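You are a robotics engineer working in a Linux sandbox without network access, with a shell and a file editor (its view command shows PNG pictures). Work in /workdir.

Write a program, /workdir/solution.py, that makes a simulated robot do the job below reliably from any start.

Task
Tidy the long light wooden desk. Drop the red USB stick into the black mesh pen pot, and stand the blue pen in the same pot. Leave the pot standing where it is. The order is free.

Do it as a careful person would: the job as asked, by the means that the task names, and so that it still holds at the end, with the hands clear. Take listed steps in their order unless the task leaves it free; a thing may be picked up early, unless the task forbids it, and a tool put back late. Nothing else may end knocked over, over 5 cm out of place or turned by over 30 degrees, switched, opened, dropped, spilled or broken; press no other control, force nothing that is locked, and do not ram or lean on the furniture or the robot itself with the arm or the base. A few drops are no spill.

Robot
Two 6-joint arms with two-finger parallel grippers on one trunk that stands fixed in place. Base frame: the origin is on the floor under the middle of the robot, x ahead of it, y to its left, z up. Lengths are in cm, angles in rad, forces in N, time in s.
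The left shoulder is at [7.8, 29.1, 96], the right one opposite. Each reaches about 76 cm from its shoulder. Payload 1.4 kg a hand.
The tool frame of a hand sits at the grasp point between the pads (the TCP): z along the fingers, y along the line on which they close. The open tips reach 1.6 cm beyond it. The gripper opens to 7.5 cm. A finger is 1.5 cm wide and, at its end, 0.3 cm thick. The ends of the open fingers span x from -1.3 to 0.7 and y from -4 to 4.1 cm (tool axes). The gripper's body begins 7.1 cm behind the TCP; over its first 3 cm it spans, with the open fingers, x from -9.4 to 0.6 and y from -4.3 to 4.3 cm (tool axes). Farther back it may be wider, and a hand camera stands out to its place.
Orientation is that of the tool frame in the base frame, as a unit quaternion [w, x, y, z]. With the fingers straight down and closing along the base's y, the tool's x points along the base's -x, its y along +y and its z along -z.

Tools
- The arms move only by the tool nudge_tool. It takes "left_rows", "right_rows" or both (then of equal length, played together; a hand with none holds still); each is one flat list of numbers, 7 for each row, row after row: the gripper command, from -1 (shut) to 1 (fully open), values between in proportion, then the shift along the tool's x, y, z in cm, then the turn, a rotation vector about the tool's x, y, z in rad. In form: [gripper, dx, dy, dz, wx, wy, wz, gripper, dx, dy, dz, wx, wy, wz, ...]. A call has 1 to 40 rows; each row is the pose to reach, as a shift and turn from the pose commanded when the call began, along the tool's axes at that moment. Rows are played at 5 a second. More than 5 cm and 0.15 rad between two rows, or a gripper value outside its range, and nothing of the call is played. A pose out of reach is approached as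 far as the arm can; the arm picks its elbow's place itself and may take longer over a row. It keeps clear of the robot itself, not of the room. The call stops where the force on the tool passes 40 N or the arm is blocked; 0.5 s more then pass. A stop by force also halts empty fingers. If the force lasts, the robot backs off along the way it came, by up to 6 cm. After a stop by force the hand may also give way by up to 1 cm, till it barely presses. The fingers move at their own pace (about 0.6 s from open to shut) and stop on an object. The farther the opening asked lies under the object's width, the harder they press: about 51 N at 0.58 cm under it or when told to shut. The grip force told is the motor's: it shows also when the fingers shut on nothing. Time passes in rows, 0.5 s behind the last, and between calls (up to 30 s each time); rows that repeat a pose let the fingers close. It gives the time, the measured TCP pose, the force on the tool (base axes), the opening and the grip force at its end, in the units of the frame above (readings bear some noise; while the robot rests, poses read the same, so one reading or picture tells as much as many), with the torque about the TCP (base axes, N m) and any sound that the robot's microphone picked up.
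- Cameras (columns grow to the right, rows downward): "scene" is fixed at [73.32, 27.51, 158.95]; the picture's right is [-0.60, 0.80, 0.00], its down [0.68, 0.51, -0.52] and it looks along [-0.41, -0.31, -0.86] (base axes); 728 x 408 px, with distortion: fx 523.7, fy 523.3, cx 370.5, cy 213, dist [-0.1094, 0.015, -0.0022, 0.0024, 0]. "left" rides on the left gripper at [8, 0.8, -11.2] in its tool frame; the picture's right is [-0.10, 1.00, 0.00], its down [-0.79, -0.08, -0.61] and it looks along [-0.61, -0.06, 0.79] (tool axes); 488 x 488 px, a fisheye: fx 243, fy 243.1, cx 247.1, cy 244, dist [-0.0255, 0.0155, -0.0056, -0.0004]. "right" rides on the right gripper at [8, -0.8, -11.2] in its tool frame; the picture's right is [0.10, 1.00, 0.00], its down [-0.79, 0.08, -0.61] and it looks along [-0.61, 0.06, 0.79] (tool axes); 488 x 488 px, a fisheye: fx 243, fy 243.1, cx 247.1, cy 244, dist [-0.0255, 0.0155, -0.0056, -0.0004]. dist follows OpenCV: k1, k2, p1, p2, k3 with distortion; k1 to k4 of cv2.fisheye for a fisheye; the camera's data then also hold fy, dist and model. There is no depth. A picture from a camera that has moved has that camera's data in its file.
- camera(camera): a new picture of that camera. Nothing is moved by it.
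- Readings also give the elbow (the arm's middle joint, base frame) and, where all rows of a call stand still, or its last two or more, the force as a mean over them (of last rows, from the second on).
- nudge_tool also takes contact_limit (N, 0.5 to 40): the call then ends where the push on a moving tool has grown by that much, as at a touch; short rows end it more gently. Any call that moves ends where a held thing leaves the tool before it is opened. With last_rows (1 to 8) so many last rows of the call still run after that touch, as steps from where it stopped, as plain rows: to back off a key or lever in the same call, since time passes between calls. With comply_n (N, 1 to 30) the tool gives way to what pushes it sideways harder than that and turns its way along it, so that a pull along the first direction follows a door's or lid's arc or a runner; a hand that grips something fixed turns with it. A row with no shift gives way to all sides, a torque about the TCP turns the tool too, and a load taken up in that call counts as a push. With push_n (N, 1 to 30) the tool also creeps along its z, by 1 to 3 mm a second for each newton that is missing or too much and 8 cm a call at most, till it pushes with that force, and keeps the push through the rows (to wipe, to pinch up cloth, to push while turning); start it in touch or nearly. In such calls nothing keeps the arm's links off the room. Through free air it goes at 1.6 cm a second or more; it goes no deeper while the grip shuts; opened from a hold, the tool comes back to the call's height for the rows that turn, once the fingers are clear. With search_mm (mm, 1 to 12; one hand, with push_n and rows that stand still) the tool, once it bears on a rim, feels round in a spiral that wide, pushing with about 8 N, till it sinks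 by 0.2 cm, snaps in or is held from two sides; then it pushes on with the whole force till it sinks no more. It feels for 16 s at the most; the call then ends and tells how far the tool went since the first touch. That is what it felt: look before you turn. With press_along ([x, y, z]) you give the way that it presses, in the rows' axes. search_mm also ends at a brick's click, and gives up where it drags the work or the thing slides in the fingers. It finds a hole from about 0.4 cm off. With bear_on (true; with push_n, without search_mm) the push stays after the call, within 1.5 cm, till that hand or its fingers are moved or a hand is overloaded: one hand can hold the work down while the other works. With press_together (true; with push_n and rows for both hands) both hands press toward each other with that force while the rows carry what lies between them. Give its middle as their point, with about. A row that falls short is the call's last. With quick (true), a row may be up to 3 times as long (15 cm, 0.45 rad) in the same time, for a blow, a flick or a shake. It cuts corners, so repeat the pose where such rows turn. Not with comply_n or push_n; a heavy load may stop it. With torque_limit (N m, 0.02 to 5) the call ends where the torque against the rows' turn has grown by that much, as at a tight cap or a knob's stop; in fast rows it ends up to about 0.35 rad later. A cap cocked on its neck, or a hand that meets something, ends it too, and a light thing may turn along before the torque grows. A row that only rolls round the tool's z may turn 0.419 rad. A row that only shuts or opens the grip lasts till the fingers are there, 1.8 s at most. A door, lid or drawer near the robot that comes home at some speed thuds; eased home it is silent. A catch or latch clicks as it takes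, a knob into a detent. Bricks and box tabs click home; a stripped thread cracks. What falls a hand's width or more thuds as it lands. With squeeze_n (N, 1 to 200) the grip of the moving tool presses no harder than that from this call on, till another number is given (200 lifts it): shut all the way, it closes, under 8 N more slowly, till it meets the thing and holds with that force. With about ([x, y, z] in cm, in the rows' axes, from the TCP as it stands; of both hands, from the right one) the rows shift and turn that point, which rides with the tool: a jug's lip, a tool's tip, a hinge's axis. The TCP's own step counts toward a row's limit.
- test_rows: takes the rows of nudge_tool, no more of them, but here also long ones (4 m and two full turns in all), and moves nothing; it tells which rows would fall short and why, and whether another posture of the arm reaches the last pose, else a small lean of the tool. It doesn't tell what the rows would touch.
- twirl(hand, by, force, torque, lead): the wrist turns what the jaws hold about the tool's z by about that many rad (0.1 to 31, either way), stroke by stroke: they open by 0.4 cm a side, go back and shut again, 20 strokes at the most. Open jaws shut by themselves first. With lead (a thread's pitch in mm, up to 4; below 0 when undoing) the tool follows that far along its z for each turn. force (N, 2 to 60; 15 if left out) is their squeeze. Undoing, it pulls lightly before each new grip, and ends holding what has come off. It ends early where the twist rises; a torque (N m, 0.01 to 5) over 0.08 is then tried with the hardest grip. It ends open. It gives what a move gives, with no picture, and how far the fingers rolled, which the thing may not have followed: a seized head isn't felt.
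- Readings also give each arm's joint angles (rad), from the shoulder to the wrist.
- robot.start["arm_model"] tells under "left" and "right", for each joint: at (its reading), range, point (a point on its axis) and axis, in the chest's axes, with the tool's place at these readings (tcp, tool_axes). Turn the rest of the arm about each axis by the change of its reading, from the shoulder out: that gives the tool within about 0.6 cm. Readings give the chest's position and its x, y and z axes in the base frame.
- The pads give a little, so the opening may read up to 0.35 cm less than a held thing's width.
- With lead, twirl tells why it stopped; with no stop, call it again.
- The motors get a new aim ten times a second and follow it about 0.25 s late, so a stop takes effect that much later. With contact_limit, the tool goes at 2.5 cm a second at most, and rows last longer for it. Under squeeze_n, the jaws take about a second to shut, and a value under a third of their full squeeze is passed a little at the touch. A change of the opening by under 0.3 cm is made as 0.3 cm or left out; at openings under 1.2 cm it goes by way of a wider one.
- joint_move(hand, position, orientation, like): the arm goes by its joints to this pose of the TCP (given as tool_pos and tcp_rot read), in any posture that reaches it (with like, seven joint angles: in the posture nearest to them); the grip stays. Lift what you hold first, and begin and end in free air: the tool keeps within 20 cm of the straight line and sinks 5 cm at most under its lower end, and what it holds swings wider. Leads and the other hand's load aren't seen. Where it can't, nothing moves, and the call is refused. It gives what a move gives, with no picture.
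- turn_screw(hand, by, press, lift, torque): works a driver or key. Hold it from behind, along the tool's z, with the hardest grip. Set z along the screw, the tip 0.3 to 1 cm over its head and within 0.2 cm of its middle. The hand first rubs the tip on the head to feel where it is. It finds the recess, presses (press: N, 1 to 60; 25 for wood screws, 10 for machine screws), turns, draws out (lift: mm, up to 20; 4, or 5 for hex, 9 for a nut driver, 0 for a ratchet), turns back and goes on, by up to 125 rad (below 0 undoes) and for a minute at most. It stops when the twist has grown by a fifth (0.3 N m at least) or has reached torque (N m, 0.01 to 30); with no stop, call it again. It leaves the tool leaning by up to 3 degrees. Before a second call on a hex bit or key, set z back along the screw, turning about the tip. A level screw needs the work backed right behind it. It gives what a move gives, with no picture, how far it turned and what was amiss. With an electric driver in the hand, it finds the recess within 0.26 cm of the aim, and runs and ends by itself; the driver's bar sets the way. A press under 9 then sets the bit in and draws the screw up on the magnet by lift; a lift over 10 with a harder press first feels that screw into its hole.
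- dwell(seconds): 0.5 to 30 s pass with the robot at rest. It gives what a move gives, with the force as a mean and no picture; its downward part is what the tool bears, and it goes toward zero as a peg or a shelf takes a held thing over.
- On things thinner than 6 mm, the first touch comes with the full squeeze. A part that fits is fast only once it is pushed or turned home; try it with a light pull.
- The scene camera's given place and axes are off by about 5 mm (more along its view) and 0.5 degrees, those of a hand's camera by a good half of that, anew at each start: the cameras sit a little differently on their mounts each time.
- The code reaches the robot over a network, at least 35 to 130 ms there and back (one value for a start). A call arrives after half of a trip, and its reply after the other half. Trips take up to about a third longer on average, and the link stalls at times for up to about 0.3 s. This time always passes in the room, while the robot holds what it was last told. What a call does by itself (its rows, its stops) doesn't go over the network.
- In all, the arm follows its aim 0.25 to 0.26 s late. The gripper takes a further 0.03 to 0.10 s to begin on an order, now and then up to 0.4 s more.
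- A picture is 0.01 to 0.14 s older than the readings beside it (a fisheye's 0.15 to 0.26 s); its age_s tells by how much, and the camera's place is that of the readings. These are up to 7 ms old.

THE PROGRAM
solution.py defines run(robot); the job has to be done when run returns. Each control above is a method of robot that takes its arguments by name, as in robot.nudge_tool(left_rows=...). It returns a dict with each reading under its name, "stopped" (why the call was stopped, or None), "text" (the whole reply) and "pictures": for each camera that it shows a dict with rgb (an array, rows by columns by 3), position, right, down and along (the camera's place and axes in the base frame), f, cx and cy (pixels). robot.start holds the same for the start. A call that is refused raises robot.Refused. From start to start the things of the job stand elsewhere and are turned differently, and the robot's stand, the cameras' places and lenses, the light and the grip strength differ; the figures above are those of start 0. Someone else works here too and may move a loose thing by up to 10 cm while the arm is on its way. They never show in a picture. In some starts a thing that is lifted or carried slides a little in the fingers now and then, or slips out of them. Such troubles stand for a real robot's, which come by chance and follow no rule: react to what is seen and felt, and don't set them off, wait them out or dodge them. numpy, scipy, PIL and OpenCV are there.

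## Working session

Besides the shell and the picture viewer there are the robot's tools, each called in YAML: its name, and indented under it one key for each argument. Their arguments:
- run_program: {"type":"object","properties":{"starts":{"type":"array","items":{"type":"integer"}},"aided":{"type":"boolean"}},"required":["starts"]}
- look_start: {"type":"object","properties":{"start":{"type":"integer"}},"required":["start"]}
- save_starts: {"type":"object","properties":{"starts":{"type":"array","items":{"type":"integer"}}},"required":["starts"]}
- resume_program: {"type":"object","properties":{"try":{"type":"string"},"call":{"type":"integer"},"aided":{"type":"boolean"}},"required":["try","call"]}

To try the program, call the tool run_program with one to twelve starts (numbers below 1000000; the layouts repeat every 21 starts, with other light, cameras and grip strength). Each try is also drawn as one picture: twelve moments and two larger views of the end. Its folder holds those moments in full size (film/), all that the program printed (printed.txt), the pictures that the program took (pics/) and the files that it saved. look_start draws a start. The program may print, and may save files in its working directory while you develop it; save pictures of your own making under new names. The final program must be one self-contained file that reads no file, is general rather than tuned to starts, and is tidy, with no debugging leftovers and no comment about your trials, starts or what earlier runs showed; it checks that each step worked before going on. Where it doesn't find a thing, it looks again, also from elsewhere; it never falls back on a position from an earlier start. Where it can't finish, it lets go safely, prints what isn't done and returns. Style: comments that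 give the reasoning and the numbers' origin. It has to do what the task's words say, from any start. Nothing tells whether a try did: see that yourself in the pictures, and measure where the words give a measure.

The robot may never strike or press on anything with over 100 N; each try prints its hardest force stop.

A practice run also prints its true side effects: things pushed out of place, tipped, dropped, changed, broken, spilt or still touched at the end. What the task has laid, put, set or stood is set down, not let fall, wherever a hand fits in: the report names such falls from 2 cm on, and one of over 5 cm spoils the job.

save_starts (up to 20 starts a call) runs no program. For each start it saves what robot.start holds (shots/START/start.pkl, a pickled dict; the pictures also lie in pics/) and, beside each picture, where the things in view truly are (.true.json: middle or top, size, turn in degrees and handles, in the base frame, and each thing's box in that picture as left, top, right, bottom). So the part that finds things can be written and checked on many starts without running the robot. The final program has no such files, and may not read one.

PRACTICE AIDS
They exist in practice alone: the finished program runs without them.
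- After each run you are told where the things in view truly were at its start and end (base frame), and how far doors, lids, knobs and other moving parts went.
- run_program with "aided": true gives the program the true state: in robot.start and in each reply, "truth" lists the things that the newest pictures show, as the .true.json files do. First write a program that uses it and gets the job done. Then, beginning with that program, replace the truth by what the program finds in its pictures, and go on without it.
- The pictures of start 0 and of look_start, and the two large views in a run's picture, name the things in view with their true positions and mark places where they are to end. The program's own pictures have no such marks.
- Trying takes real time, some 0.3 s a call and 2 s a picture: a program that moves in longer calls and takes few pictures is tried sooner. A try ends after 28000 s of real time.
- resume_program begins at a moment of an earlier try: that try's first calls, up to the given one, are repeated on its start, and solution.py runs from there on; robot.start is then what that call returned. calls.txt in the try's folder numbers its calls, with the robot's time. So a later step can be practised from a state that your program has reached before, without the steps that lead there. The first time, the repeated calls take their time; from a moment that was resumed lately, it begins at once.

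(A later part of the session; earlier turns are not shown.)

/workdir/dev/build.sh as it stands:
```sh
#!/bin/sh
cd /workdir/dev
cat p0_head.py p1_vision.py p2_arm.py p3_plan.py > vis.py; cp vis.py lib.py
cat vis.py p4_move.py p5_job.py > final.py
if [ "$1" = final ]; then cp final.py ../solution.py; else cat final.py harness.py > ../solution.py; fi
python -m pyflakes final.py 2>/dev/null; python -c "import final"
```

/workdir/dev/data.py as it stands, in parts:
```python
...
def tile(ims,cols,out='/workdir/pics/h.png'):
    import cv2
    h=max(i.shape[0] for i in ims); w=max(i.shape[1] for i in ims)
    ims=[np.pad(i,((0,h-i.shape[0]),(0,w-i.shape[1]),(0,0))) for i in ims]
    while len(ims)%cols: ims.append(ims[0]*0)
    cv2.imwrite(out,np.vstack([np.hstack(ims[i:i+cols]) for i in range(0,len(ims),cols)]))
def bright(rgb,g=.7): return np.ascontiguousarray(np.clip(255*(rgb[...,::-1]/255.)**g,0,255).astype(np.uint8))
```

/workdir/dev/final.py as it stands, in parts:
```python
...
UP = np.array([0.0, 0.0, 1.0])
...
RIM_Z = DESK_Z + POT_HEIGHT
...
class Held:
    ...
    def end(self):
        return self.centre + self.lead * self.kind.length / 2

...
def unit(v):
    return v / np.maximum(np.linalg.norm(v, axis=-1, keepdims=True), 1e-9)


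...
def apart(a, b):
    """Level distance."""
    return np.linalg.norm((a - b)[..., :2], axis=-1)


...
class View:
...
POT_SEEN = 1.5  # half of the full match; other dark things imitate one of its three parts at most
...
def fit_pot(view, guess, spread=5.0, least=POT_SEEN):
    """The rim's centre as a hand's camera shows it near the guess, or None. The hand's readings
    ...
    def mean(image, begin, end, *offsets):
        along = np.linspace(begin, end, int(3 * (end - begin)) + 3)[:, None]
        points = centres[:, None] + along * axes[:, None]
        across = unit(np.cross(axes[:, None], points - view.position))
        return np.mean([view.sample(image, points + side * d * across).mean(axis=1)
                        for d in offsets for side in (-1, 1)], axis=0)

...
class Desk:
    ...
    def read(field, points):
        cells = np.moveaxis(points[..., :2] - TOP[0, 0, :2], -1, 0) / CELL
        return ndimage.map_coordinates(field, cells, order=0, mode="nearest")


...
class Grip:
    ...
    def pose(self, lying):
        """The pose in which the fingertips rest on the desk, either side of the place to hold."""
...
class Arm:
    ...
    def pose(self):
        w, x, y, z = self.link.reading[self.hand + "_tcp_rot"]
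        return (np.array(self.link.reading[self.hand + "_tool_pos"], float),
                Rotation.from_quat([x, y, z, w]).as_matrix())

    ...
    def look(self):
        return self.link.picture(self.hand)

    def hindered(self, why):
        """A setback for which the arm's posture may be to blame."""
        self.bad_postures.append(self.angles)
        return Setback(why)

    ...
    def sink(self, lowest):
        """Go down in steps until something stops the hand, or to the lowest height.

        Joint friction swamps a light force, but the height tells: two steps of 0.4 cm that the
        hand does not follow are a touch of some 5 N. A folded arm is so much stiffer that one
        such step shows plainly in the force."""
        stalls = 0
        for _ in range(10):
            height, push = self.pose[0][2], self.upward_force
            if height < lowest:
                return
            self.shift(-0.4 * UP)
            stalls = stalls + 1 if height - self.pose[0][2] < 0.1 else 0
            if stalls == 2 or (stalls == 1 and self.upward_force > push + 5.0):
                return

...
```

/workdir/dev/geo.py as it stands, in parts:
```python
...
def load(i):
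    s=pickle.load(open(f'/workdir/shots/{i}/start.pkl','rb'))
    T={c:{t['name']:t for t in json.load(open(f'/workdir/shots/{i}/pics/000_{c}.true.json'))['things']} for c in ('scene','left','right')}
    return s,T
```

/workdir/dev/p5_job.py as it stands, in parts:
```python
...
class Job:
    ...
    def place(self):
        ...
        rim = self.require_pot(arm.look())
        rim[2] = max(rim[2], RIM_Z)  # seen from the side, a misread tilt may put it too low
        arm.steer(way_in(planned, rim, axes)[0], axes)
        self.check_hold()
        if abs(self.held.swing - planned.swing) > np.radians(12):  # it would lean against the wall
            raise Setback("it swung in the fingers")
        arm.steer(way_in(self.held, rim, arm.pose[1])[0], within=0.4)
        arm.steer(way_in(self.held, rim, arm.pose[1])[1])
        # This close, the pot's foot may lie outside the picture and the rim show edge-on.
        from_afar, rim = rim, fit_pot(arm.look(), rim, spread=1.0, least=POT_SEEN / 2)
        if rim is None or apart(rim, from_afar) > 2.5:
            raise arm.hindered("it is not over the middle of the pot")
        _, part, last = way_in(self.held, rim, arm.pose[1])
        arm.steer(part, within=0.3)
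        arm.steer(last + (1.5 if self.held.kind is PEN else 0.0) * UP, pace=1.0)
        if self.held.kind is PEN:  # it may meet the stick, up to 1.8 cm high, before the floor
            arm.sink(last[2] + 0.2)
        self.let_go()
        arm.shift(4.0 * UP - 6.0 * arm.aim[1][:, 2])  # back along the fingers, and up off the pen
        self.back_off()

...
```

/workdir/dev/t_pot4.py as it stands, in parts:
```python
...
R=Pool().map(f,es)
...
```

```bash
cd /workdir/dev && cat > t_close2.py <<'E'
import pickle,glob,os,numpy as np,base
from final import *
from geo import load
A=[]
for d in sorted(sum((glob.glob('/workdir/runs/'+p) for p in ['01[5-8]*','02[02569]*','03[067]*','046*']),[])):
    if not os.path.exists(d+'/scores.pkl'): continue
    S,M=pickle.load(open(d+'/scores.pkl','rb')); L=pickle.load(open(d+'/log.pkl','rb'))
    T=np.array(load(int(d.split('start')[-1])%21)[1]['scene']['pen pot']['centre'])
    for j,(n,k,s,i,b) in enumerate(S):
        if n.startswith('fit_pot<place'):
            pen=S[j-1][0].startswith('pen_in_hand')
            far=np.array(S[j-2 if pen else j-1][4][:3]); e=L[i]; p,R=base.pose(e['reading'],e['cam']); f=unit(R[:,2]*[1,1,0]); sd=np.cross(UP,f)
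            cam=np.array(e['pic']['position']); r=far.copy(); r[2]=max(r[2],RIM_Z)
            el=np.degrees(np.arcsin(unit(cam-r)[2]))
            A.append((pen,el,s,(np.array(b[:3])-far)@f,(np.array(b[:3])-far)@sd,b[2]-far[2],np.degrees(np.arccos(-R[2,2]))))
A=np.array(A)
for pen in (1,0):
  print('pen' if pen else 'usb')
  for lo,hi in ((0,25),(25,30),(30,35),(35,40),(40,45),(45,50),(50,60),(60,90)):
    m=(A[:,0]==pen)&(A[:,1]>=lo)&(A[:,1]<hi)
    if m.any(): print(' elev',lo,hi,m.sum(),'score %.2f..%.2f'%(A[m,2].min(),np.median(A[m,2])),'close-far along %.1f+-%.1f max %.1f side %.1f+-%.1f z %.1f+-%.1f'%(A[m,3].mean(),A[m,3].std(),abs(A[m,3]).max(),A[m,4].mean(),A[m,4].std(),A[m,5].mean(),A[m,5].std()),'tilt %.0f'%A[m,6].mean())
  for lo,hi in ((0,1),(1,1.25),(1.25,1.5),(1.5,1.75),(1.75,2),(2,3)):
    m=(A[:,0]==pen)&(A[:,2]>=lo)&(A[:,2]<hi)
    if m.any(): print(' score',lo,hi,m.sum(),'close-far along %.1f+-%.1f max %.1f side %.1f+-%.1f z %.1f+-%.1f'%(A[m,3].mean(),A[m,3].std(),abs(A[m,3]).max(),A[m,4].mean(),A[m,4].std(),A[m,5].mean(),A[m,5].std()),'tilt %.0f'%A[m,6].mean())
E
python t_close2.py
```

```text
pen
 elev 0 25 69 score 0.76..1.27 close-far along 0.4+-0.7 max 2.8 side 0.1+-0.4 z -0.2+-0.4 tilt 74
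 elev 25 30 27 score 1.18..1.51 close-far along 0.1+-0.3 max 0.7 side 0.1+-0.4 z -0.4+-0.4 tilt 65
 elev 30 35 11 score 1.70..1.88 close-far along 0.1+-0.2 max 0.4 side 0.1+-0.3 z -0.4+-0.4 tilt 59
 elev 35 40 3 score 1.78..2.19 close-far along -0.1+-0.2 max 0.3 side -0.4+-0.1 z -0.5+-0.1 tilt 55
 score 0 1 7 close-far along 0.9+-1.2 max 2.8 side -0.3+-0.6 z 0.0+-0.7 tilt 82
 score 1 1.25 25 close-far along 0.3+-0.8 max 2.8 side 0.0+-0.4 z -0.3+-0.4 tilt 77
 score 1.25 1.5 36 close-far along 0.3+-0.2 max 0.8 side 0.2+-0.4 z -0.2+-0.5 tilt 71
 score 1.5 1.75 20 close-far along 0.2+-0.2 max 0.6 side 0.1+-0.4 z -0.3+-0.4 tilt 66
 score 1.75 2 15 close-far along 0.0+-0.2 max 0.3 side 0.1+-0.4 z -0.4+-0.3 tilt 61
 score 2 3 7 close-far along 0.0+-0.2 max 0.3 side -0.1+-0.4 z -0.3+-0.3 tilt 59
usb
 elev 0 25 10 score 2.39..2.68 close-far along -0.1+-0.4 max 0.9 side -0.2+-0.2 z -0.2+-0.2 tilt 50
 elev 25 30 24 score 2.38..2.68 close-far along -0.1+-0.2 max 0.5 side -0.1+-0.2 z -0.0+-0.2 tilt 43
 elev 30 35 51 score 2.49..2.60 close-far along -0.0+-0.3 max 0.6 side -0.0+-0.1 z -0.2+-0.2 tilt 38
 elev 35 40 19 score 2.53..2.62 close-far along 0.0+-0.3 max 0.6 side -0.1+-0.1 z -0.1+-0.1 tilt 35
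 elev 45 50 1 score 2.64..2.64 close-far along 0.4+-0.0 max 0.4 side -0.0+-0.0 z -0.4+-0.0 tilt 20
 score 2 3 105 close-far along -0.1+-0.3 max 0.9 side -0.1+-0.2 z -0.1+-0.2 tilt 39
```

```bash
cd /workdir/dev && cat > t_sink.py <<'E'
import pickle,glob,os,numpy as np
K={'place':[],'pick':[]}
for d in sorted(sum((glob.glob('/workdir/runs/'+p) for p in ['01[5-8]*','02[02569]*','03[067]*','046*']),[])):
    if not os.path.exists(d+'/scores.pkl'): continue
    S,M=pickle.load(open(d+'/scores.pkl','rb'))
    z=None;st=[];kind=None;f=None
    for n,h,r in M+[('',"left",None)]:
        if 'sink' in n:
            kind='place' if 'sink<place' in n else 'pick'
            st.append((round(z-r[h+'_tool_pos'][2],2),round(r[h+'_contact_force'][2]-f)))
        elif st: K[kind].append((d[-12:],st)); st=[]
        if r:
            z=r[h+'_tool_pos'][2]
            if not st: f=r[h+'_contact_force'][2]
for k,v in K.items():
    print(k,len(v),np.bincount([len(s) for _,s in v]))
    for d,s in v:
        if len(s)>(4 if k=='place' else 6): print('  ',d,s)
    # what a threshold of 0.2 would change
    for thr in (.15,.2):
        n=0;lost=[]
        for d,s in v:
            for i in range(1,len(s)-1):
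                if s[i][0]<thr and s[i-1][0]<thr: n+=1; lost.append(round(sum(x[0] for x in s[i+1:]),2)); break
        print(' thr',thr,'earlier stops',n,sorted(lost)[-8:])
E
python t_sink.py
```

```text
place 107 [ 0  0  5 29 50 16  4  0  0  2  1]
   015_start212 [(0.39, -2), (0.41, 1), (0.35, -1), (-0.02, 1), (-0.03, 2)]
   015_start216 [(0.36, 1), (0.54, -1), (0.29, 0), (0.01, 0), (-0.01, 2)]
   015_start217 [(0.42, 2), (0.52, 0), (0.52, 2), (0.41, 0), (0.39, 0)]
   015_start218 [(0.48, -2), (0.36, -1), (0.69, -2), (0.15, -2), (0.21, -2), (0.46, 1)]
   015_start220 [(0.46, -1), (0.39, 0), (0.54, 0), (0.07, 0), (0.03, 1)]
   016_start222 [(0.45, 0), (0.48, 2), (0.13, 1), (0.01, 0), (0.02, 4)]
   016_start226 [(0.42, -2), (0.39, 0), (0.18, 0), (-0.01, 4), (-0.01, 2)]
   017_start301 [(0.53, -1), (0.35, 0), (0.31, -1), (0.03, 0), (0.0, 2)]
   017_start310 [(0.42, 0), (0.43, 0), (0.42, 0), (0.14, 2), (-0.01, 3), (0.05, 4)]
   018_start311 [(0.39, 0), (0.5, -1), (0.14, 0), (0.01, 2), (0.05, 2)]
   018_start315 [(0.47, 1), (0.58, -1), (0.42, -1), (0.52, -1), (0.26, 1)]
   018_start319 [(0.45, 2), (0.4, 2), (0.38, 0), (0.41, 0), (0.3, 0), (0.45, 1)]
   018_start358 [(0.5, 0), (0.36, -1), (0.4, -2), (0.14, 2), (-0.02, 2), (0.09, 2)]
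   020_start411 [(0.55, -2), (0.27, -2), (0.38, -1), (0.34, -4), (0.32, 0)]
   020_start415 [(0.39, -1), (0.4, 0), (0.24, 0), (0.01, 2), (0.0, 1)]
   022_start424 [(0.48, -1), (0.45, -1), (0.35, 1), (0.02, 0), (0.05, 1)]
   025_start502 [(0.26, 1), (0.65, 1), (0.17, 2), (-0.02, 2), (0.0, 4)]
   025_start504 [(0.56, 0), (0.44, 0), (0.16, 3), (-0.01, 1), (0.0, 3)]
   026_start302 [(0.48, 0), (0.39, -1), (0.3, -1), (0.57, 1), (0.29, -1), (0.41, -1), (0.43, 0), (-0.01, 1), (-0.01, 0)]
   026_start505 [(0.41, 0), (0.38, -2), (0.38, 1), (0.02, 0), (0.0, 0)]
   026_start508 [(0.03, 1), (0.56, 1), (0.38, 0), (0.35, 1), (0.45, 2), (0.13, 1), (0.44, 0), (0.05, 0), (-0.05, 1)]
   046_start712 [(0.38, -1), (0.24, -1), (0.1, 2), (0.04, 0), (0.11, 0), (0.06, 2), (0.13, 3), (0.04, 1), (0.11, 3), (0.07, 3)]
   046_start720 [(0.48, 0), (0.46, 1), (0.45, 0), (0.04, 1), (0.09, 3)]
 thr 0.15 earlier stops 8 [-0.04, 0.02, 0.05, 0.05, 0.06, 0.08, 0.09, 0.52]
 thr 0.2 earlier stops 12 [0.02, 0.05, 0.05, 0.06, 0.07, 0.08, 0.09, 0.52]
pick 323 [ 0  0 37 85 78 79 36  7  0  0  1]
   015_start220 [(0.37, 1), (0.34, 2), (0.33, 1), (0.48, 2), (0.13, 2), (0.0, 2), (0.05, 6)]
   015_start220 [(0.06, 1), (0.4, 1), (0.32, 1), (0.44, 2), (0.13, 2), (0.02, 2), (0.04, 5)]
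   018_start312 [(0.3, -1), (0.43, 0), (0.42, -1), (0.31, -1), (0.13, 3), (0.03, 3), (0.03, 4)]
   018_start318 [(0.19, 0), (0.57, -1), (0.42, 0), (0.2, -1), (0.41, 0), (0.01, 1), (0.03, 3)]
   020_start400 [(0.36, 0), (0.4, -1), (0.31, -1), (0.57, -1), (0.39, 0), (0.42, 0), (0.13, 1), (0.11, 2), (0.01, 2), (0.04, 4)]
   026_start302 [(0.62, 1), (0.22, 3), (0.32, 2), (0.51, 1), (0.2, 3), (0.02, 3), (0.03, 6)]
   026_start503 [(0.36, 1), (0.51, 0), (0.32, 0), (0.46, 0), (0.44, 3), (0.0, 2), (0.05, 5)]
   026_start503 [(0.65, 0), (0.16, 0), (0.37, 1), (0.34, 0), (0.43, 3), (0.01, 4), (0.03, 5)]
 thr 0.15 earlier stops 44 [0.05, 0.05, 0.05, 0.05, 0.05, 0.05, 0.05, 0.05]
 thr 0.2 earlier stops 78 [0.05, 0.05, 0.05, 0.06, 0.07, 0.07, 0.09, 0.09]
```

```bash
cd /workdir/dev && mkdir -p old/v8 && cp p*.py final.py old/v8/ && python - <<'E'
import re
s=open('p5_job.py').read()
old='''        # This close, the pot's foot may lie outside the picture and the rim show edge-on.
        from_afar, rim = rim, fit_pot(arm.look(), rim, spread=1.0, least=POT_SEEN / 2)
        if rim is None or apart(rim, from_afar) > 2.5:
            raise arm.hindered("it is not over the middle of the pot")
'''
new='''        # This close, the pot's foot may lie outside the picture and the rim show edge-on, which
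        # places it poorly. So this look mends the aim by no more than two good looks differ.
        from_afar, rim = rim, fit_pot(arm.look(), rim, spread=1.0, least=POT_SEEN / 2)
        if rim is None or apart(rim, from_afar) > 2.5:
            raise arm.hindered("it is not over the middle of the pot")
        rim[:2] = np.clip(rim[:2], from_afar[:2] - 0.8, from_afar[:2] + 0.8)
'''
assert old in s
open('p5_job.py','w').write(s.replace(old,new))
s=open('p4_move.py').read()
old="height - self.pose[0][2] < 0.1 else"
assert old in s
s=s.replace(old,"height - self.pose[0][2] < 0.15 else")
old='''two steps of 0.4 cm that the
        hand does not follow are a touch'''
assert old in s
s=s.replace(old,'''two steps of 0.4 cm that the
        hand hardly follows are a touch''')
open('p4_move.py','w').write(s)
E
./build.sh final && cmp final.py ../solution.py && wc -l ../solution.py && awk 'length>100' ../solution.py | wc -l; md5sum ../solution.py
```

```text
1289 ../solution.py
0
4e2f9628c8f29530375566a588220af6  ../solution.py
```

run_program:
  starts: [800,801,802,803,804,805,806,807,808,809,810,811]

```text
start 800: the program ran to its end; ended at 129 s after 89 calls; force stops 0; side effects: none; picture: runs/047_start800/film.png
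truly, at the start (base frame, cm): usb stick middle [55.9, -15.9, 70.4], turned 25.0 degrees; pen pot middle [42.1, -2.3, 74.9], turned 173.0 degrees; pen middle [33.3, 15.6, 70.5], turned -80.0 degrees; thick old television middle [67.7, 32.7, 99.0], turned -40.0 degrees
truly, at the end (base frame, cm): usb stick middle [42.4, -2.4, 70.8], turned -150.0 degrees; pen pot middle [42.1, -2.4, 74.9], turned 173.0 degrees; pen middle [42.5, -2.6, 76.3], turned 134.0 degrees; thick old television middle [67.7, 32.7, 99.0], turned -40.0 degrees; pink plastic box middle [22.3, 60.5, 75.5], turned 53.0 degrees
The USB stick is in the pot.
The pen: it was moved while the hand came down.
The pen is in the pot.

start 801: the program ran to its end; ended at 100 s after 74 calls; force stops 0; side effects: none; picture: runs/047_start801/film.png
truly, at the start (base frame, cm): usb stick middle [51.1, -13.4, 70.4], turned -25.0 degrees; pen pot middle [39.0, -6.9, 74.9], turned -57.0 degrees; pen middle [23.5, 7.3, 70.5], turned -8.0 degrees; aa battery middle [51.9, -24.0, 70.7], turned 45.0 degrees
truly, at the end (base frame, cm): usb stick middle [38.9, -8.8, 73.3], turned -59.0 degrees; pen pot middle [39.0, -6.9, 74.9], turned -57.0 degrees; pen middle [39.0, -7.6, 76.2], turned -60.0 degrees; aa battery middle [51.9, -24.0, 70.7], turned 45.0 degrees; pink plastic box middle [25.8, 56.9, 75.5], turned 53.0 degrees; thick old television middle [71.2, 29.2, 99.0], turned -40.0 degrees
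The USB stick is in the pot.
The pen is in the pot.

start 802: the program ran to its end; ended at 116 s after 80 calls; force stops 0; side effects: none; picture: runs/047_start802/film.png
truly, at the start (base frame, cm): usb stick middle [57.6, -26.2, 70.4], turned -69.0 degrees; pen pot middle [61.2, -3.0, 74.9], turned -98.0 degrees; pen middle [40.9, 2.6, 70.5], turned 15.0 degrees
truly, at the end (base frame, cm): usb stick middle [61.6, -2.5, 70.8], turned 133.0 degrees; pen pot middle [61.3, -3.0, 74.9], turned -98.0 degrees; pen middle [61.0, -5.4, 78.0], turned -95.0 degrees; pink plastic box middle [29.4, 53.4, 75.5], turned 53.0 degrees
The USB stick is in the pot.
The pen is in the pot.

start 803: the program ran to its end; ended at 118 s after 85 calls; force stops 0; side effects: none; picture: runs/047_start803/film.png
truly, at the start (base frame, cm): usb stick middle [47.5, -4.4, 70.4], turned 54.0 degrees; pen pot middle [37.5, -11.4, 74.9], turned 154.0 degrees; pen middle [20.5, 9.9, 70.5], turned 118.0 degrees; aa battery middle [59.0, -16.1, 70.7], turned 45.0 degrees
truly, at the end (base frame, cm): usb stick middle [37.8, -11.1, 70.8], turned 67.0 degrees; pen pot middle [37.5, -11.4, 74.9], turned 154.0 degrees; pen middle [37.8, -11.9, 76.2], turned 128.0 degrees; thick old television middle [67.7, 32.7, 99.0], turned -40.0 degrees; pink plastic box middle [22.3, 60.5, 75.5], turned 53.0 degrees; aa battery middle [59.0, -16.1, 70.7], turned 45.0 degrees
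The USB stick: it was moved while the hand came down.
The USB stick is in the pot.
The pen is in the pot.

start 804: the program ran to its end; ended at 104 s after 78 calls; force stops 0; side effects: none; picture: runs/047_start804/film.png
truly, at the start (base frame, cm): usb stick middle [56.8, -29.3, 70.4], turned -179.0 degrees; pen pot middle [46.1, -16.0, 74.9], turned 7.0 degrees; pen middle [34.2, -2.7, 70.5], turned -11.0 degrees
truly, at the end (base frame, cm): usb stick middle [46.7, -16.3, 70.8], turned -126.0 degrees; pen pot middle [46.1, -16.0, 74.9], turned 7.0 degrees; pen middle [47.8, -17.6, 78.0], turned -40.0 degrees; pink plastic box middle [25.8, 56.9, 75.5], turned 53.0 degrees; thick old television middle [71.2, 29.2, 99.0], turned -40.0 degrees
The USB stick is in the pot.
The pen is in the pot.

start 805: the program ran to its end; ended at 115 s after 84 calls; force stops 0; side effects: none; picture: runs/047_start805/film.png
truly, at the start (base frame, cm): usb stick middle [51.8, -15.4, 70.4], turned -7.0 degrees; pen pot middle [41.5, -0.2, 74.9], turned -51.0 degrees; pen middle [39.2, 12.7, 70.5], turned 78.0 degrees
truly, at the end (base frame, cm): usb stick middle [41.1, 1.2, 70.8], turned -167.0 degrees; pen pot middle [41.6, -0.2, 74.9], turned -51.0 degrees; pen middle [43.0, -1.6, 77.1], turned -39.0 degrees; pink plastic box middle [29.4, 60.5, 75.5], turned 53.0 degrees
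The USB stick: it was moved while the hand came down.
The USB stick is in the pot.
The pen is in the pot.

start 806: the program ran to its end; ended at 105 s after 76 calls; force stops 0; side effects: none; picture: runs/047_start806/film.png
truly, at the start (base frame, cm): usb stick middle [53.7, -16.6, 70.4], turned -24.0 degrees; pen pot middle [52.3, -4.4, 74.9], turned 50.0 degrees; pen middle [34.1, 20.5, 70.5], turned 81.0 degrees
truly, at the end (base frame, cm): usb stick middle [52.2, -3.0, 71.3], turned 23.0 degrees; pen pot middle [52.4, -4.4, 74.9], turned 50.0 degrees; pen middle [53.9, -5.5, 77.0], turned 137.0 degrees; thick old television middle [67.7, 32.7, 99.0], turned -40.0 degrees; pink plastic box middle [22.3, 60.5, 75.5], turned 53.0 degrees; aa battery middle [61.2, -18.3, 70.7], turned 45.0 degrees
The USB stick is in the pot.
The pen is in the pot.

start 807: the program ran to its end; ended at 138 s after 89 calls; force stops 0; side effects: none; picture: runs/047_start807/film.png
truly, at the start (base frame, cm): usb stick middle [57.2, -24.5, 70.4], turned -94.0 degrees; pen pot middle [50.1, -9.0, 74.9], turned -147.0 degrees; pen middle [43.1, 10.7, 70.5], turned 6.0 degrees
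truly, at the end (base frame, cm): usb stick middle [50.0, -8.5, 70.8], turned 6.0 degrees; pen pot middle [50.2, -9.0, 74.9], turned -147.0 degrees; pen middle [50.3, -9.6, 76.3], turned -60.0 degrees; pink plastic box middle [25.8, 56.9, 75.5], turned 53.0 degrees; thick old television middle [71.2, 29.2, 99.0], turned -40.0 degrees
The USB stick: it was moved while the hand came down.
The USB stick is in the pot.
The pen is in the pot.

start 808: the program ran to its end; ended at 261 s after 163 calls; force stops 0; side effects: none; picture: runs/047_start808/film.png
truly, at the start (base frame, cm): usb stick middle [56.1, -11.4, 70.4], turned -39.0 degrees; pen pot middle [57.0, 4.2, 74.9], turned 99.0 degrees; pen middle [36.6, 4.9, 70.5], turned -41.0 degrees
truly, at the end (base frame, cm): usb stick middle [57.1, 4.4, 70.8], turned 26.0 degrees; pen pot middle [57.0, 4.2, 74.9], turned 99.0 degrees; pen middle [57.8, 3.9, 78.4], turned -38.0 degrees
The USB stick: it was moved while the hand came down.
The USB stick is in the pot.
The pen: it was moved while the hand came down.
The pen: it was laid down for a better grip.
The pen: it slipped out of the fingers.
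The pen: it slipped out of the fingers.
The pen is in the pot.

start 809: the program ran to its end; ended at 113 s after 80 calls; force stops 0; side effects: none; picture: runs/047_start809/film.png
truly, at the start (base frame, cm): usb stick middle [59.6, -12.2, 70.4], turned -50.0 degrees; pen pot middle [45.0, -0.6, 74.9], turned -25.0 degrees; pen middle [31.5, 3.2, 70.5], turned 76.0 degrees; aa battery middle [59.6, -23.4, 70.7], turned 45.0 degrees
truly, at the end (base frame, cm): usb stick middle [44.2, -2.7, 73.3], turned -114.0 degrees; pen pot middle [45.0, -0.5, 74.9], turned -25.0 degrees; pen middle [45.1, -1.1, 76.3], turned 130.0 degrees; pink plastic box middle [29.4, 53.4, 75.5], turned 53.0 degrees; aa battery middle [59.6, -23.4, 70.7], turned 45.0 degrees
The USB stick is in the pot.
The pen is in the pot.

start 810: the program ran to its end; ended at 116 s after 79 calls; force stops 0; side effects: none; picture: runs/047_start810/film.png
truly, at the start (base frame, cm): usb stick middle [56.3, -10.9, 70.4], turned -5.0 degrees; pen pot middle [53.0, -0.9, 74.9], turned -6.0 degrees; pen middle [62.0, 12.6, 70.5], turned 116.0 degrees
truly, at the end (base frame, cm): usb stick middle [53.3, -1.3, 70.8], turned 54.0 degrees; pen pot middle [53.0, -0.9, 74.9], turned -6.0 degrees; pen middle [55.0, -2.5, 78.1], turned -29.0 degrees
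The USB stick is in the pot.
The pen is in the pot.

start 811: the program ran to its end; ended at 166 s after 104 calls; force stops 0; side effects: none; picture: runs/047_start811/film.png
truly, at the start (base frame, cm): usb stick middle [41.7, -3.3, 70.4], turned -80.0 degrees; pen pot middle [37.7, 5.4, 74.9], turned 33.0 degrees; pen middle [25.1, 5.7, 70.5], turned 46.0 degrees; aa battery middle [54.5, -11.7, 70.7], turned 45.0 degrees
truly, at the end (base frame, cm): usb stick middle [38.0, 5.2, 70.8], turned 54.0 degrees; pen pot middle [37.7, 5.4, 74.9], turned 33.0 degrees; pen middle [39.9, 4.1, 78.1], turned -29.0 degrees; pink plastic box middle [25.8, 56.9, 75.5], turned 53.0 degrees; aa battery middle [54.5, -11.7, 70.7], turned 45.0 degrees; thick old television middle [71.2, 29.2, 99.0], turned -40.0 degrees
The USB stick: it does not show under the hand.
The USB stick is in the pot.
The pen: it slipped out of the fingers.
The pen is in the pot.
```

View /workdir/runs/047_start808/film.png

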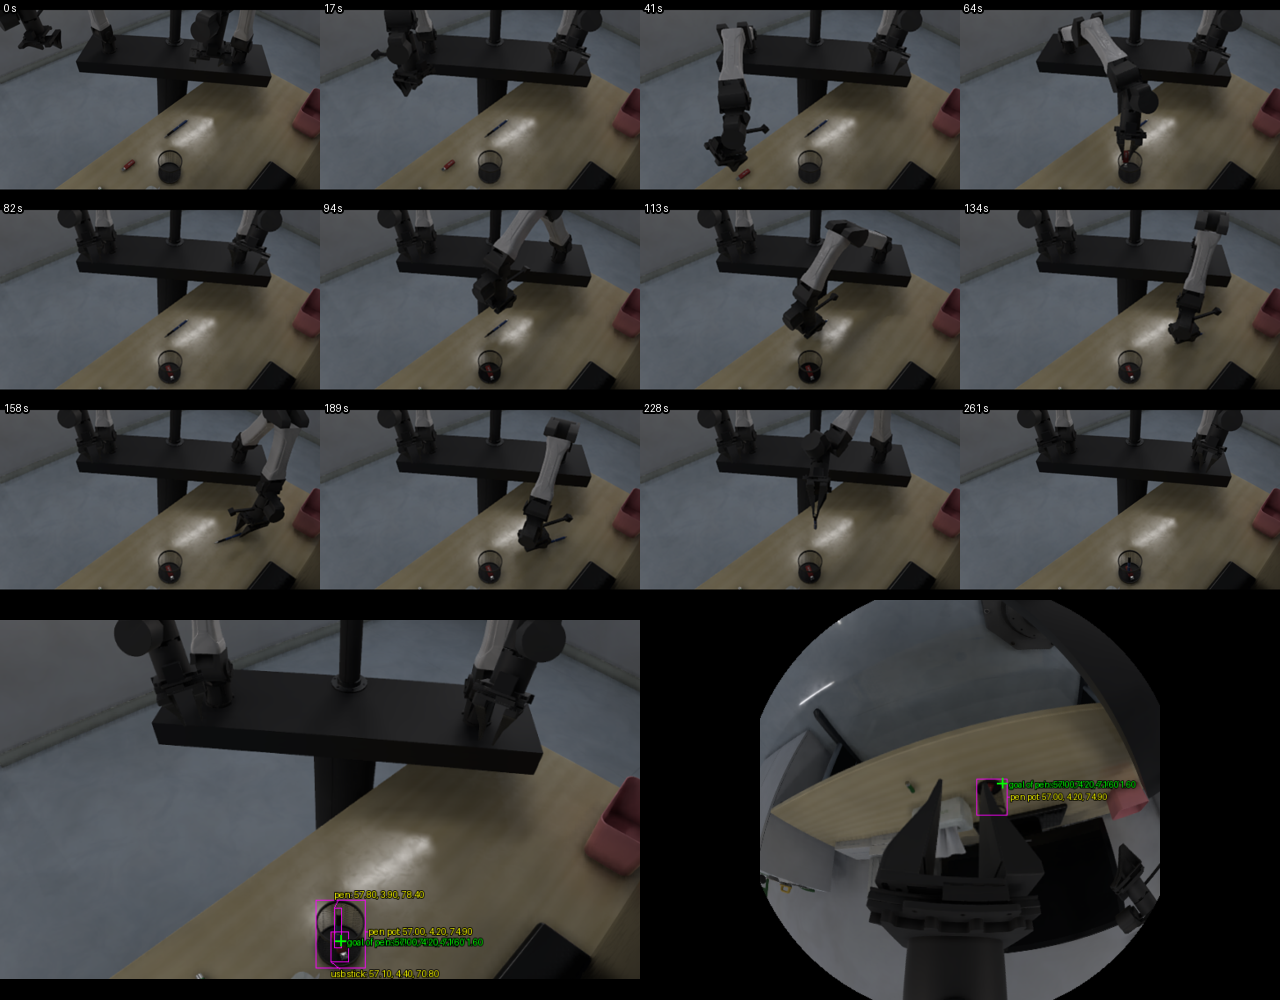

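View /workdir/runs/047_start811/film.png

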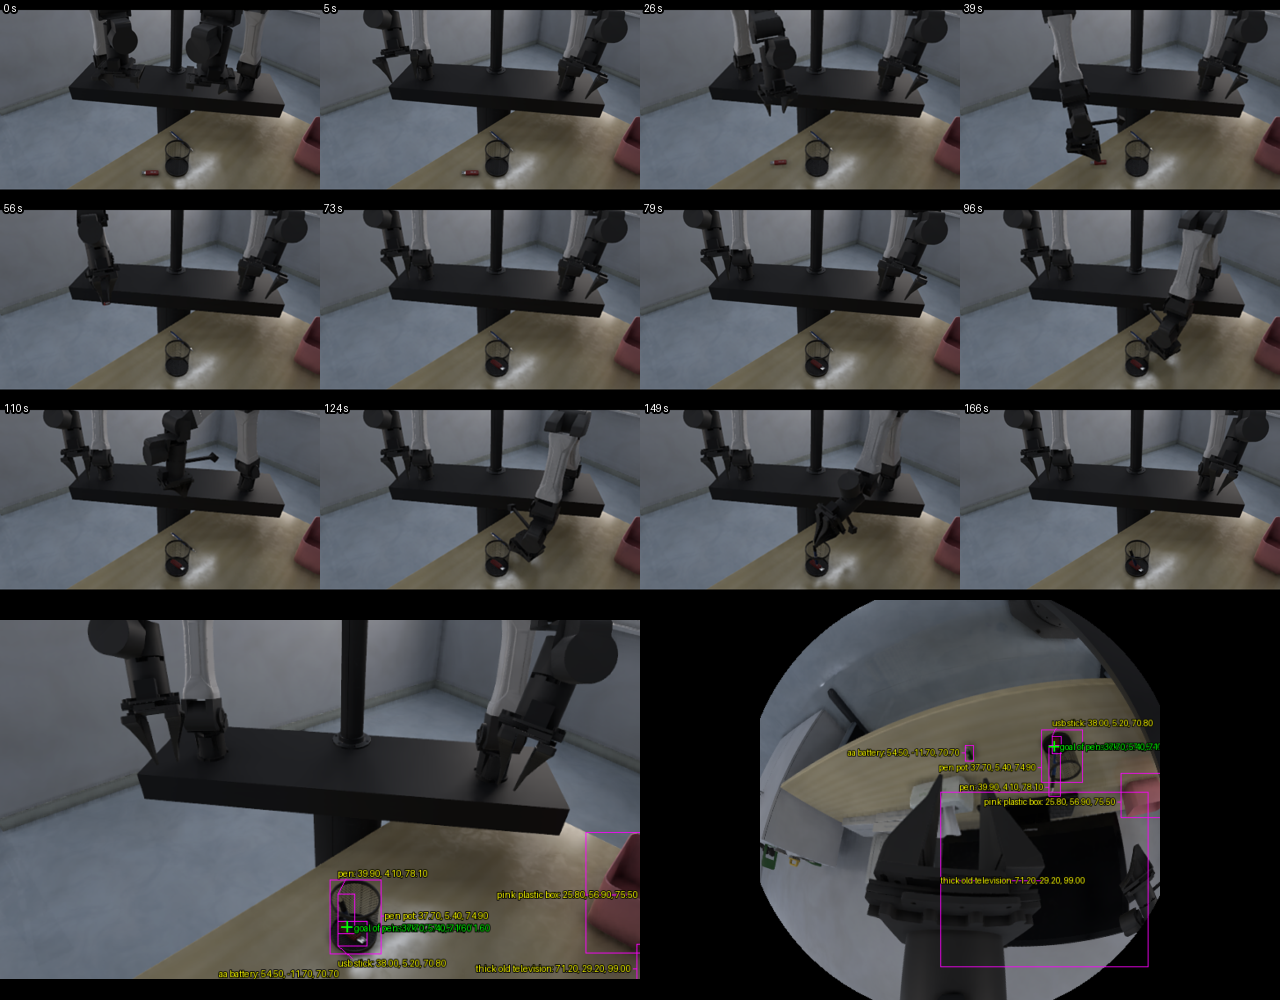

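```bash
cd /workdir/runs && ls 047_start808 047_start808/film; cat 047_start808/printed.txt; grep -n -i -E "left the tool|thud|stopp" 047_start8{08,11}/calls.txt | head; head -5 047_start808/calls.txt | cut -c1-200
```

```text
047_start808:
calls.txt
film
film.png
pics
printed.txt
solution.py

047_start808/film:
00_0s.png
01_17s.png
02_41s.png
03_64s.png
04_82s.png
05_94s.png
06_113s.png
07_134s.png
08_158s.png
09_189s.png
10_228s.png
11_261s.png
The USB stick: it was moved while the hand came down.
The USB stick is in the pot.
The pen: it was moved while the hand came down.
The pen: it was laid down for a better grip.
The pen: it slipped out of the fingers.
The pen: it slipped out of the fingers.
The pen is in the pot.
1 2.2 s nudge_tool
2 4.5 s nudge_tool
3 4.6 s camera
4 4.7 s camera
5 4.9 s camera
```

run_program:
  starts: [812,813,814,815,816,817,818,819,820,821,822,823]

```text
start 812: the program ran to its end; ended at 147 s after 98 calls; force stops 0; side effects: none; picture: runs/048_start812/film.png
truly, at the start (base frame, cm): usb stick middle [49.7, -1.6, 70.4], turned -107.0 degrees; pen pot middle [31.7, -3.3, 74.9], turned 34.0 degrees; pen middle [28.0, 15.8, 70.5], turned 36.0 degrees; aa battery middle [52.7, -9.8, 70.7], turned 45.0 degrees
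truly, at the end (base frame, cm): usb stick middle [31.6, -4.0, 70.8], turned 134.0 degrees; pen pot middle [31.8, -3.3, 74.9], turned 34.0 degrees; pen middle [32.8, -5.6, 77.9], turned -72.0 degrees; pink plastic box middle [29.4, 53.4, 75.5], turned 53.0 degrees; aa battery middle [52.7, -9.8, 70.7], turned 45.0 degrees
The USB stick is in the pot.
The pen: it slipped out of the fingers.
The pen is in the pot.

start 813: the program ran to its end; ended at 103 s after 74 calls; force stops 0; side effects: none; picture: runs/048_start813/film.png
truly, at the start (base frame, cm): usb stick middle [55.2, -12.3, 70.4], turned 17.0 degrees; pen pot middle [41.4, -6.0, 74.9], turned 9.0 degrees; pen middle [26.1, 16.8, 70.5], turned -41.0 degrees; aa battery middle [54.1, -21.8, 70.7], turned 45.0 degrees
truly, at the end (base frame, cm): usb stick middle [41.7, -6.3, 70.8], turned -175.0 degrees; pen pot middle [41.4, -6.0, 74.9], turned 9.0 degrees; pen middle [42.3, -8.2, 77.9], turned -74.0 degrees; aa battery middle [54.1, -21.8, 70.7], turned 45.0 degrees; pink plastic box middle [25.8, 56.9, 75.5], turned 53.0 degrees; thick old television middle [71.2, 29.2, 99.0], turned -40.0 degrees
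The USB stick is in the pot.
The pen is in the pot.

start 814: the program ran to its end; ended at 205 s after 124 calls; force stops 0; side effects: none; picture: runs/048_start814/film.png
truly, at the start (base frame, cm): usb stick middle [51.8, -2.6, 70.4], turned 14.0 degrees; pen pot middle [35.0, 5.7, 74.9], turned -130.0 degrees; pen middle [26.9, 20.9, 70.5], turned -64.0 degrees; aa battery middle [55.4, -5.4, 70.7], turned 45.0 degrees
truly, at the end (base frame, cm): usb stick middle [34.7, 5.5, 70.8], turned -170.0 degrees; pen pot middle [35.1, 5.8, 74.9], turned -130.0 degrees; pen middle [36.2, 4.4, 77.0], turned -51.0 degrees; aa battery middle [55.4, -5.4, 70.7], turned 45.0 degrees; pink plastic box middle [25.8, 64.0, 75.5], turned 53.0 degrees
The USB stick is in the pot.
The pen: it slipped out of the fingers.
The pen: it slipped out of the fingers.
The pen: it slipped out of the fingers.
The pen is in the pot.

start 815: the program ran to its end; ended at 114 s after 79 calls; force stops 0; side effects: none; picture: runs/048_start815/film.png
truly, at the start (base frame, cm): usb stick middle [45.0, -21.0, 70.4], turned 132.0 degrees; pen pot middle [40.3, -2.4, 74.9], turned 104.0 degrees; pen middle [32.8, 10.5, 70.5], turned -165.0 degrees; aa battery middle [62.0, -19.2, 70.7], turned 45.0 degrees
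truly, at the end (base frame, cm): usb stick middle [40.3, -2.5, 70.8], turned -130.0 degrees; pen pot middle [40.3, -2.4, 74.9], turned 104.0 degrees; pen middle [40.8, -2.6, 76.3], turned 132.0 degrees; pink plastic box middle [25.8, 56.9, 75.5], turned 53.0 degrees; aa battery middle [62.0, -19.2, 70.7], turned 45.0 degrees; thick old television middle [71.2, 29.2, 99.0], turned -40.0 degrees
The USB stick is in the pot.
The pen is in the pot.

start 816: the program ran to its end; ended at 107 s after 78 calls; force stops 0; side effects: none; picture: runs/048_start816/film.png
truly, at the start (base frame, cm): usb stick middle [44.3, -23.8, 70.4], turned -118.0 degrees; pen pot middle [32.3, -13.5, 74.9], turned -123.0 degrees; pen middle [24.7, -0.8, 70.5], turned 15.0 degrees; aa battery middle [35.3, -45.0, 70.7], turned 0.0 degrees; white paper tissue middle [52.4, -60.4, 81.7], its own corners [[54.3, -66.0, 75.2], [51.3, -54.8, 75.4], [51.1, -52.5, 88.1], [53.2, -68.2, 88.1]], 11% lying open
truly, at the end (base frame, cm): usb stick middle [32.2, -14.1, 70.8], turned -102.0 degrees; pen pot middle [32.3, -13.5, 74.9], turned -123.0 degrees; pen middle [33.3, -15.8, 78.0], turned -63.0 degrees; aa battery middle [35.3, -45.0, 70.7], turned 0.0 degrees; pink plastic box middle [63.5, 22.0, 75.5], turned 8.0 degrees; white paper tissue middle [52.4, -60.4, 81.7], its own corners [[54.3, -66.0, 75.2], [51.3, -54.8, 75.4], [51.1, -52.5, 88.1], [53.2, -68.2, 88.1]], 11% lying open
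The USB stick is in the pot.
The pen is in the pot.

start 817: the program ran to its end; ended at 126 s after 82 calls; force stops 0; side effects: none; picture: runs/048_start817/film.png
truly, at the start (base frame, cm): usb stick middle [59.1, -16.8, 70.4], turned 108.0 degrees; pen pot middle [45.3, -10.1, 74.9], turned 131.0 degrees; pen middle [46.8, 8.1, 70.5], turned -133.0 degrees
truly, at the end (base frame, cm): usb stick middle [45.3, -10.0, 70.8], turned -140.0 degrees; pen pot middle [45.3, -10.1, 74.9], turned 131.0 degrees; pen middle [46.9, -12.1, 78.0], turned -53.0 degrees; pink plastic box middle [29.4, 53.4, 75.5], turned 53.0 degrees
The USB stick is in the pot.
The pen is in the pot.

start 818: the program ran to its end; ended at 148 s after 101 calls; force stops 0; side effects: none; picture: runs/048_start818/film.png
truly, at the start (base frame, cm): usb stick middle [58.5, -22.1, 70.4], turned -67.0 degrees; pen pot middle [46.7, 3.5, 74.9], turned -12.0 degrees; pen middle [33.3, 19.7, 70.5], turned 2.0 degrees
truly, at the end (base frame, cm): usb stick middle [46.5, 3.5, 70.8], turned -138.0 degrees; pen pot middle [46.7, 3.5, 74.9], turned -12.0 degrees; pen middle [48.9, 2.5, 78.0], turned -25.0 degrees; pink plastic box middle [29.4, 60.5, 75.5], turned 53.0 degrees
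The USB stick: it was moved while the hand came down.
The USB stick is in the pot.
The pen: it slipped out of the fingers.
The pen is in the pot.

start 819: the program ran to its end; ended at 119 s after 86 calls; force stops 0; side effects: none; picture: runs/048_start819/film.png
truly, at the start (base frame, cm): usb stick middle [45.0, -11.7, 70.4], turned 57.0 degrees; pen pot middle [54.7, 7.9, 74.9], turned 107.0 degrees; pen middle [36.2, 13.9, 70.5], turned -40.0 degrees
truly, at the end (base frame, cm): usb stick middle [55.3, 7.1, 70.8], turned 10.0 degrees; pen pot middle [54.8, 8.0, 74.9], turned 107.0 degrees; pen middle [56.4, 9.6, 77.2], turned 46.0 degrees; pink plastic box middle [29.3, 60.5, 75.5], turned 53.0 degrees
The USB stick is in the pot.
The pen: it does not show under the hand.
The pen is in the pot.

start 820: the program ran to its end; ended at 112 s after 79 calls; force stops 0; side effects: none; picture: runs/048_start820/film.png
truly, at the start (base frame, cm): usb stick middle [56.8, -26.3, 70.4], turned 45.0 degrees; pen pot middle [37.5, -10.0, 74.9], turned 11.0 degrees; pen middle [52.7, 3.9, 70.5], turned 126.0 degrees
truly, at the end (base frame, cm): usb stick middle [37.4, -9.8, 70.8], turned -142.0 degrees; pen pot middle [37.5, -10.0, 74.9], turned 11.0 degrees; pen middle [39.5, -8.2, 78.1], turned 48.0 degrees; pink plastic box middle [25.8, 56.9, 75.5], turned 53.0 degrees; thick old television middle [71.2, 29.2, 99.0], turned -40.0 degrees
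The USB stick is in the pot.
The pen is in the pot.

start 821: the program ran to its end; ended at 113 s after 77 calls; force stops 0; side effects: none; picture: runs/048_start821/film.png
truly, at the start (base frame, cm): usb stick middle [55.9, -15.9, 70.4], turned 25.0 degrees; pen pot middle [42.1, -2.3, 74.9], turned 173.0 degrees; pen middle [33.3, 15.6, 70.5], turned -80.0 degrees; thick old television middle [67.7, 32.7, 99.0], turned -40.0 degrees
truly, at the end (base frame, cm): usb stick middle [41.7, -2.5, 70.8], turned 51.0 degrees; pen pot middle [42.1, -2.3, 74.9], turned 173.0 degrees; pen middle [42.7, -2.5, 76.2], turned 136.0 degrees; thick old television middle [67.7, 32.7, 99.0], turned -40.0 degrees; pink plastic box middle [22.3, 60.5, 75.5], turned 53.0 degrees
The USB stick is in the pot.
The pen is in the pot.

start 822: the program ran to its end; ended at 104 s after 75 calls; force stops 0; side effects: none; picture: runs/048_start822/film.png
truly, at the start (base frame, cm): usb stick middle [51.1, -13.4, 70.4], turned -25.0 degrees; pen pot middle [39.0, -6.9, 74.9], turned -57.0 degrees; pen middle [23.5, 7.3, 70.5], turned -8.0 degrees; aa battery middle [51.9, -24.0, 70.7], turned 45.0 degrees
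truly, at the end (base frame, cm): usb stick middle [39.7, -6.8, 70.8], turned 42.0 degrees; pen pot middle [39.0, -6.9, 74.9], turned -57.0 degrees; pen middle [39.3, -7.5, 76.2], turned -57.0 degrees; aa battery middle [51.9, -24.0, 70.7], turned 45.0 degrees; pink plastic box middle [25.8, 56.9, 75.5], turned 53.0 degrees; thick old television middle [71.2, 29.2, 99.0], turned -40.0 degrees
The USB stick is in the pot.
The pen is in the pot.

start 823: the program ran to its end; ended at 121 s after 79 calls; force stops 0; side effects: none; picture: runs/048_start823/film.png
truly, at the start (base frame, cm): usb stick middle [57.6, -26.2, 70.4], turned -69.0 degrees; pen pot middle [61.2, -3.0, 74.9], turned -98.0 degrees; pen middle [40.9, 2.6, 70.5], turned 15.0 degrees
truly, at the end (base frame, cm): usb stick middle [61.8, -3.4, 71.3], turned 148.0 degrees; pen pot middle [61.3, -3.0, 74.9], turned -98.0 degrees; pen middle [61.7, -3.6, 76.3], turned -82.0 degrees; pink plastic box middle [29.4, 53.4, 75.5], turned 53.0 degrees
The USB stick is in the pot.
The pen is in the pot.
```

```bash
cd /workdir/dev && ls ../runs/048_start823/pics | tail -6; cat > t_end.py <<'E'
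import glob,json,re,sys,numpy as np,cv2,data
from PIL import Image
from geo import load
from final import View
ims=[]
for d in sorted(sum((glob.glob('/workdir/runs/'+p) for p in sys.argv[1:]),[])):
    f=sorted(x for x in glob.glob(d+'/pics/*') if x.endswith(('left.png','right.png','left.jpg','right.jpg')))[-1]
    im=np.array(Image.open(f).convert('RGB'))
    im=cv2.resize(data.bright(im)[60:330,110:380],(300,300))
    cv2.putText(im,d[-3:],(5,20),0,.7,(0,255,255),2); ims.append(im)
data.tile(ims,6,'/tmp/end.png')
E
python t_end.py '047*' '048*'
```

```text
088_left.json
088_left.png
092_right.json
092_right.png
095_right.json
095_right.png
```

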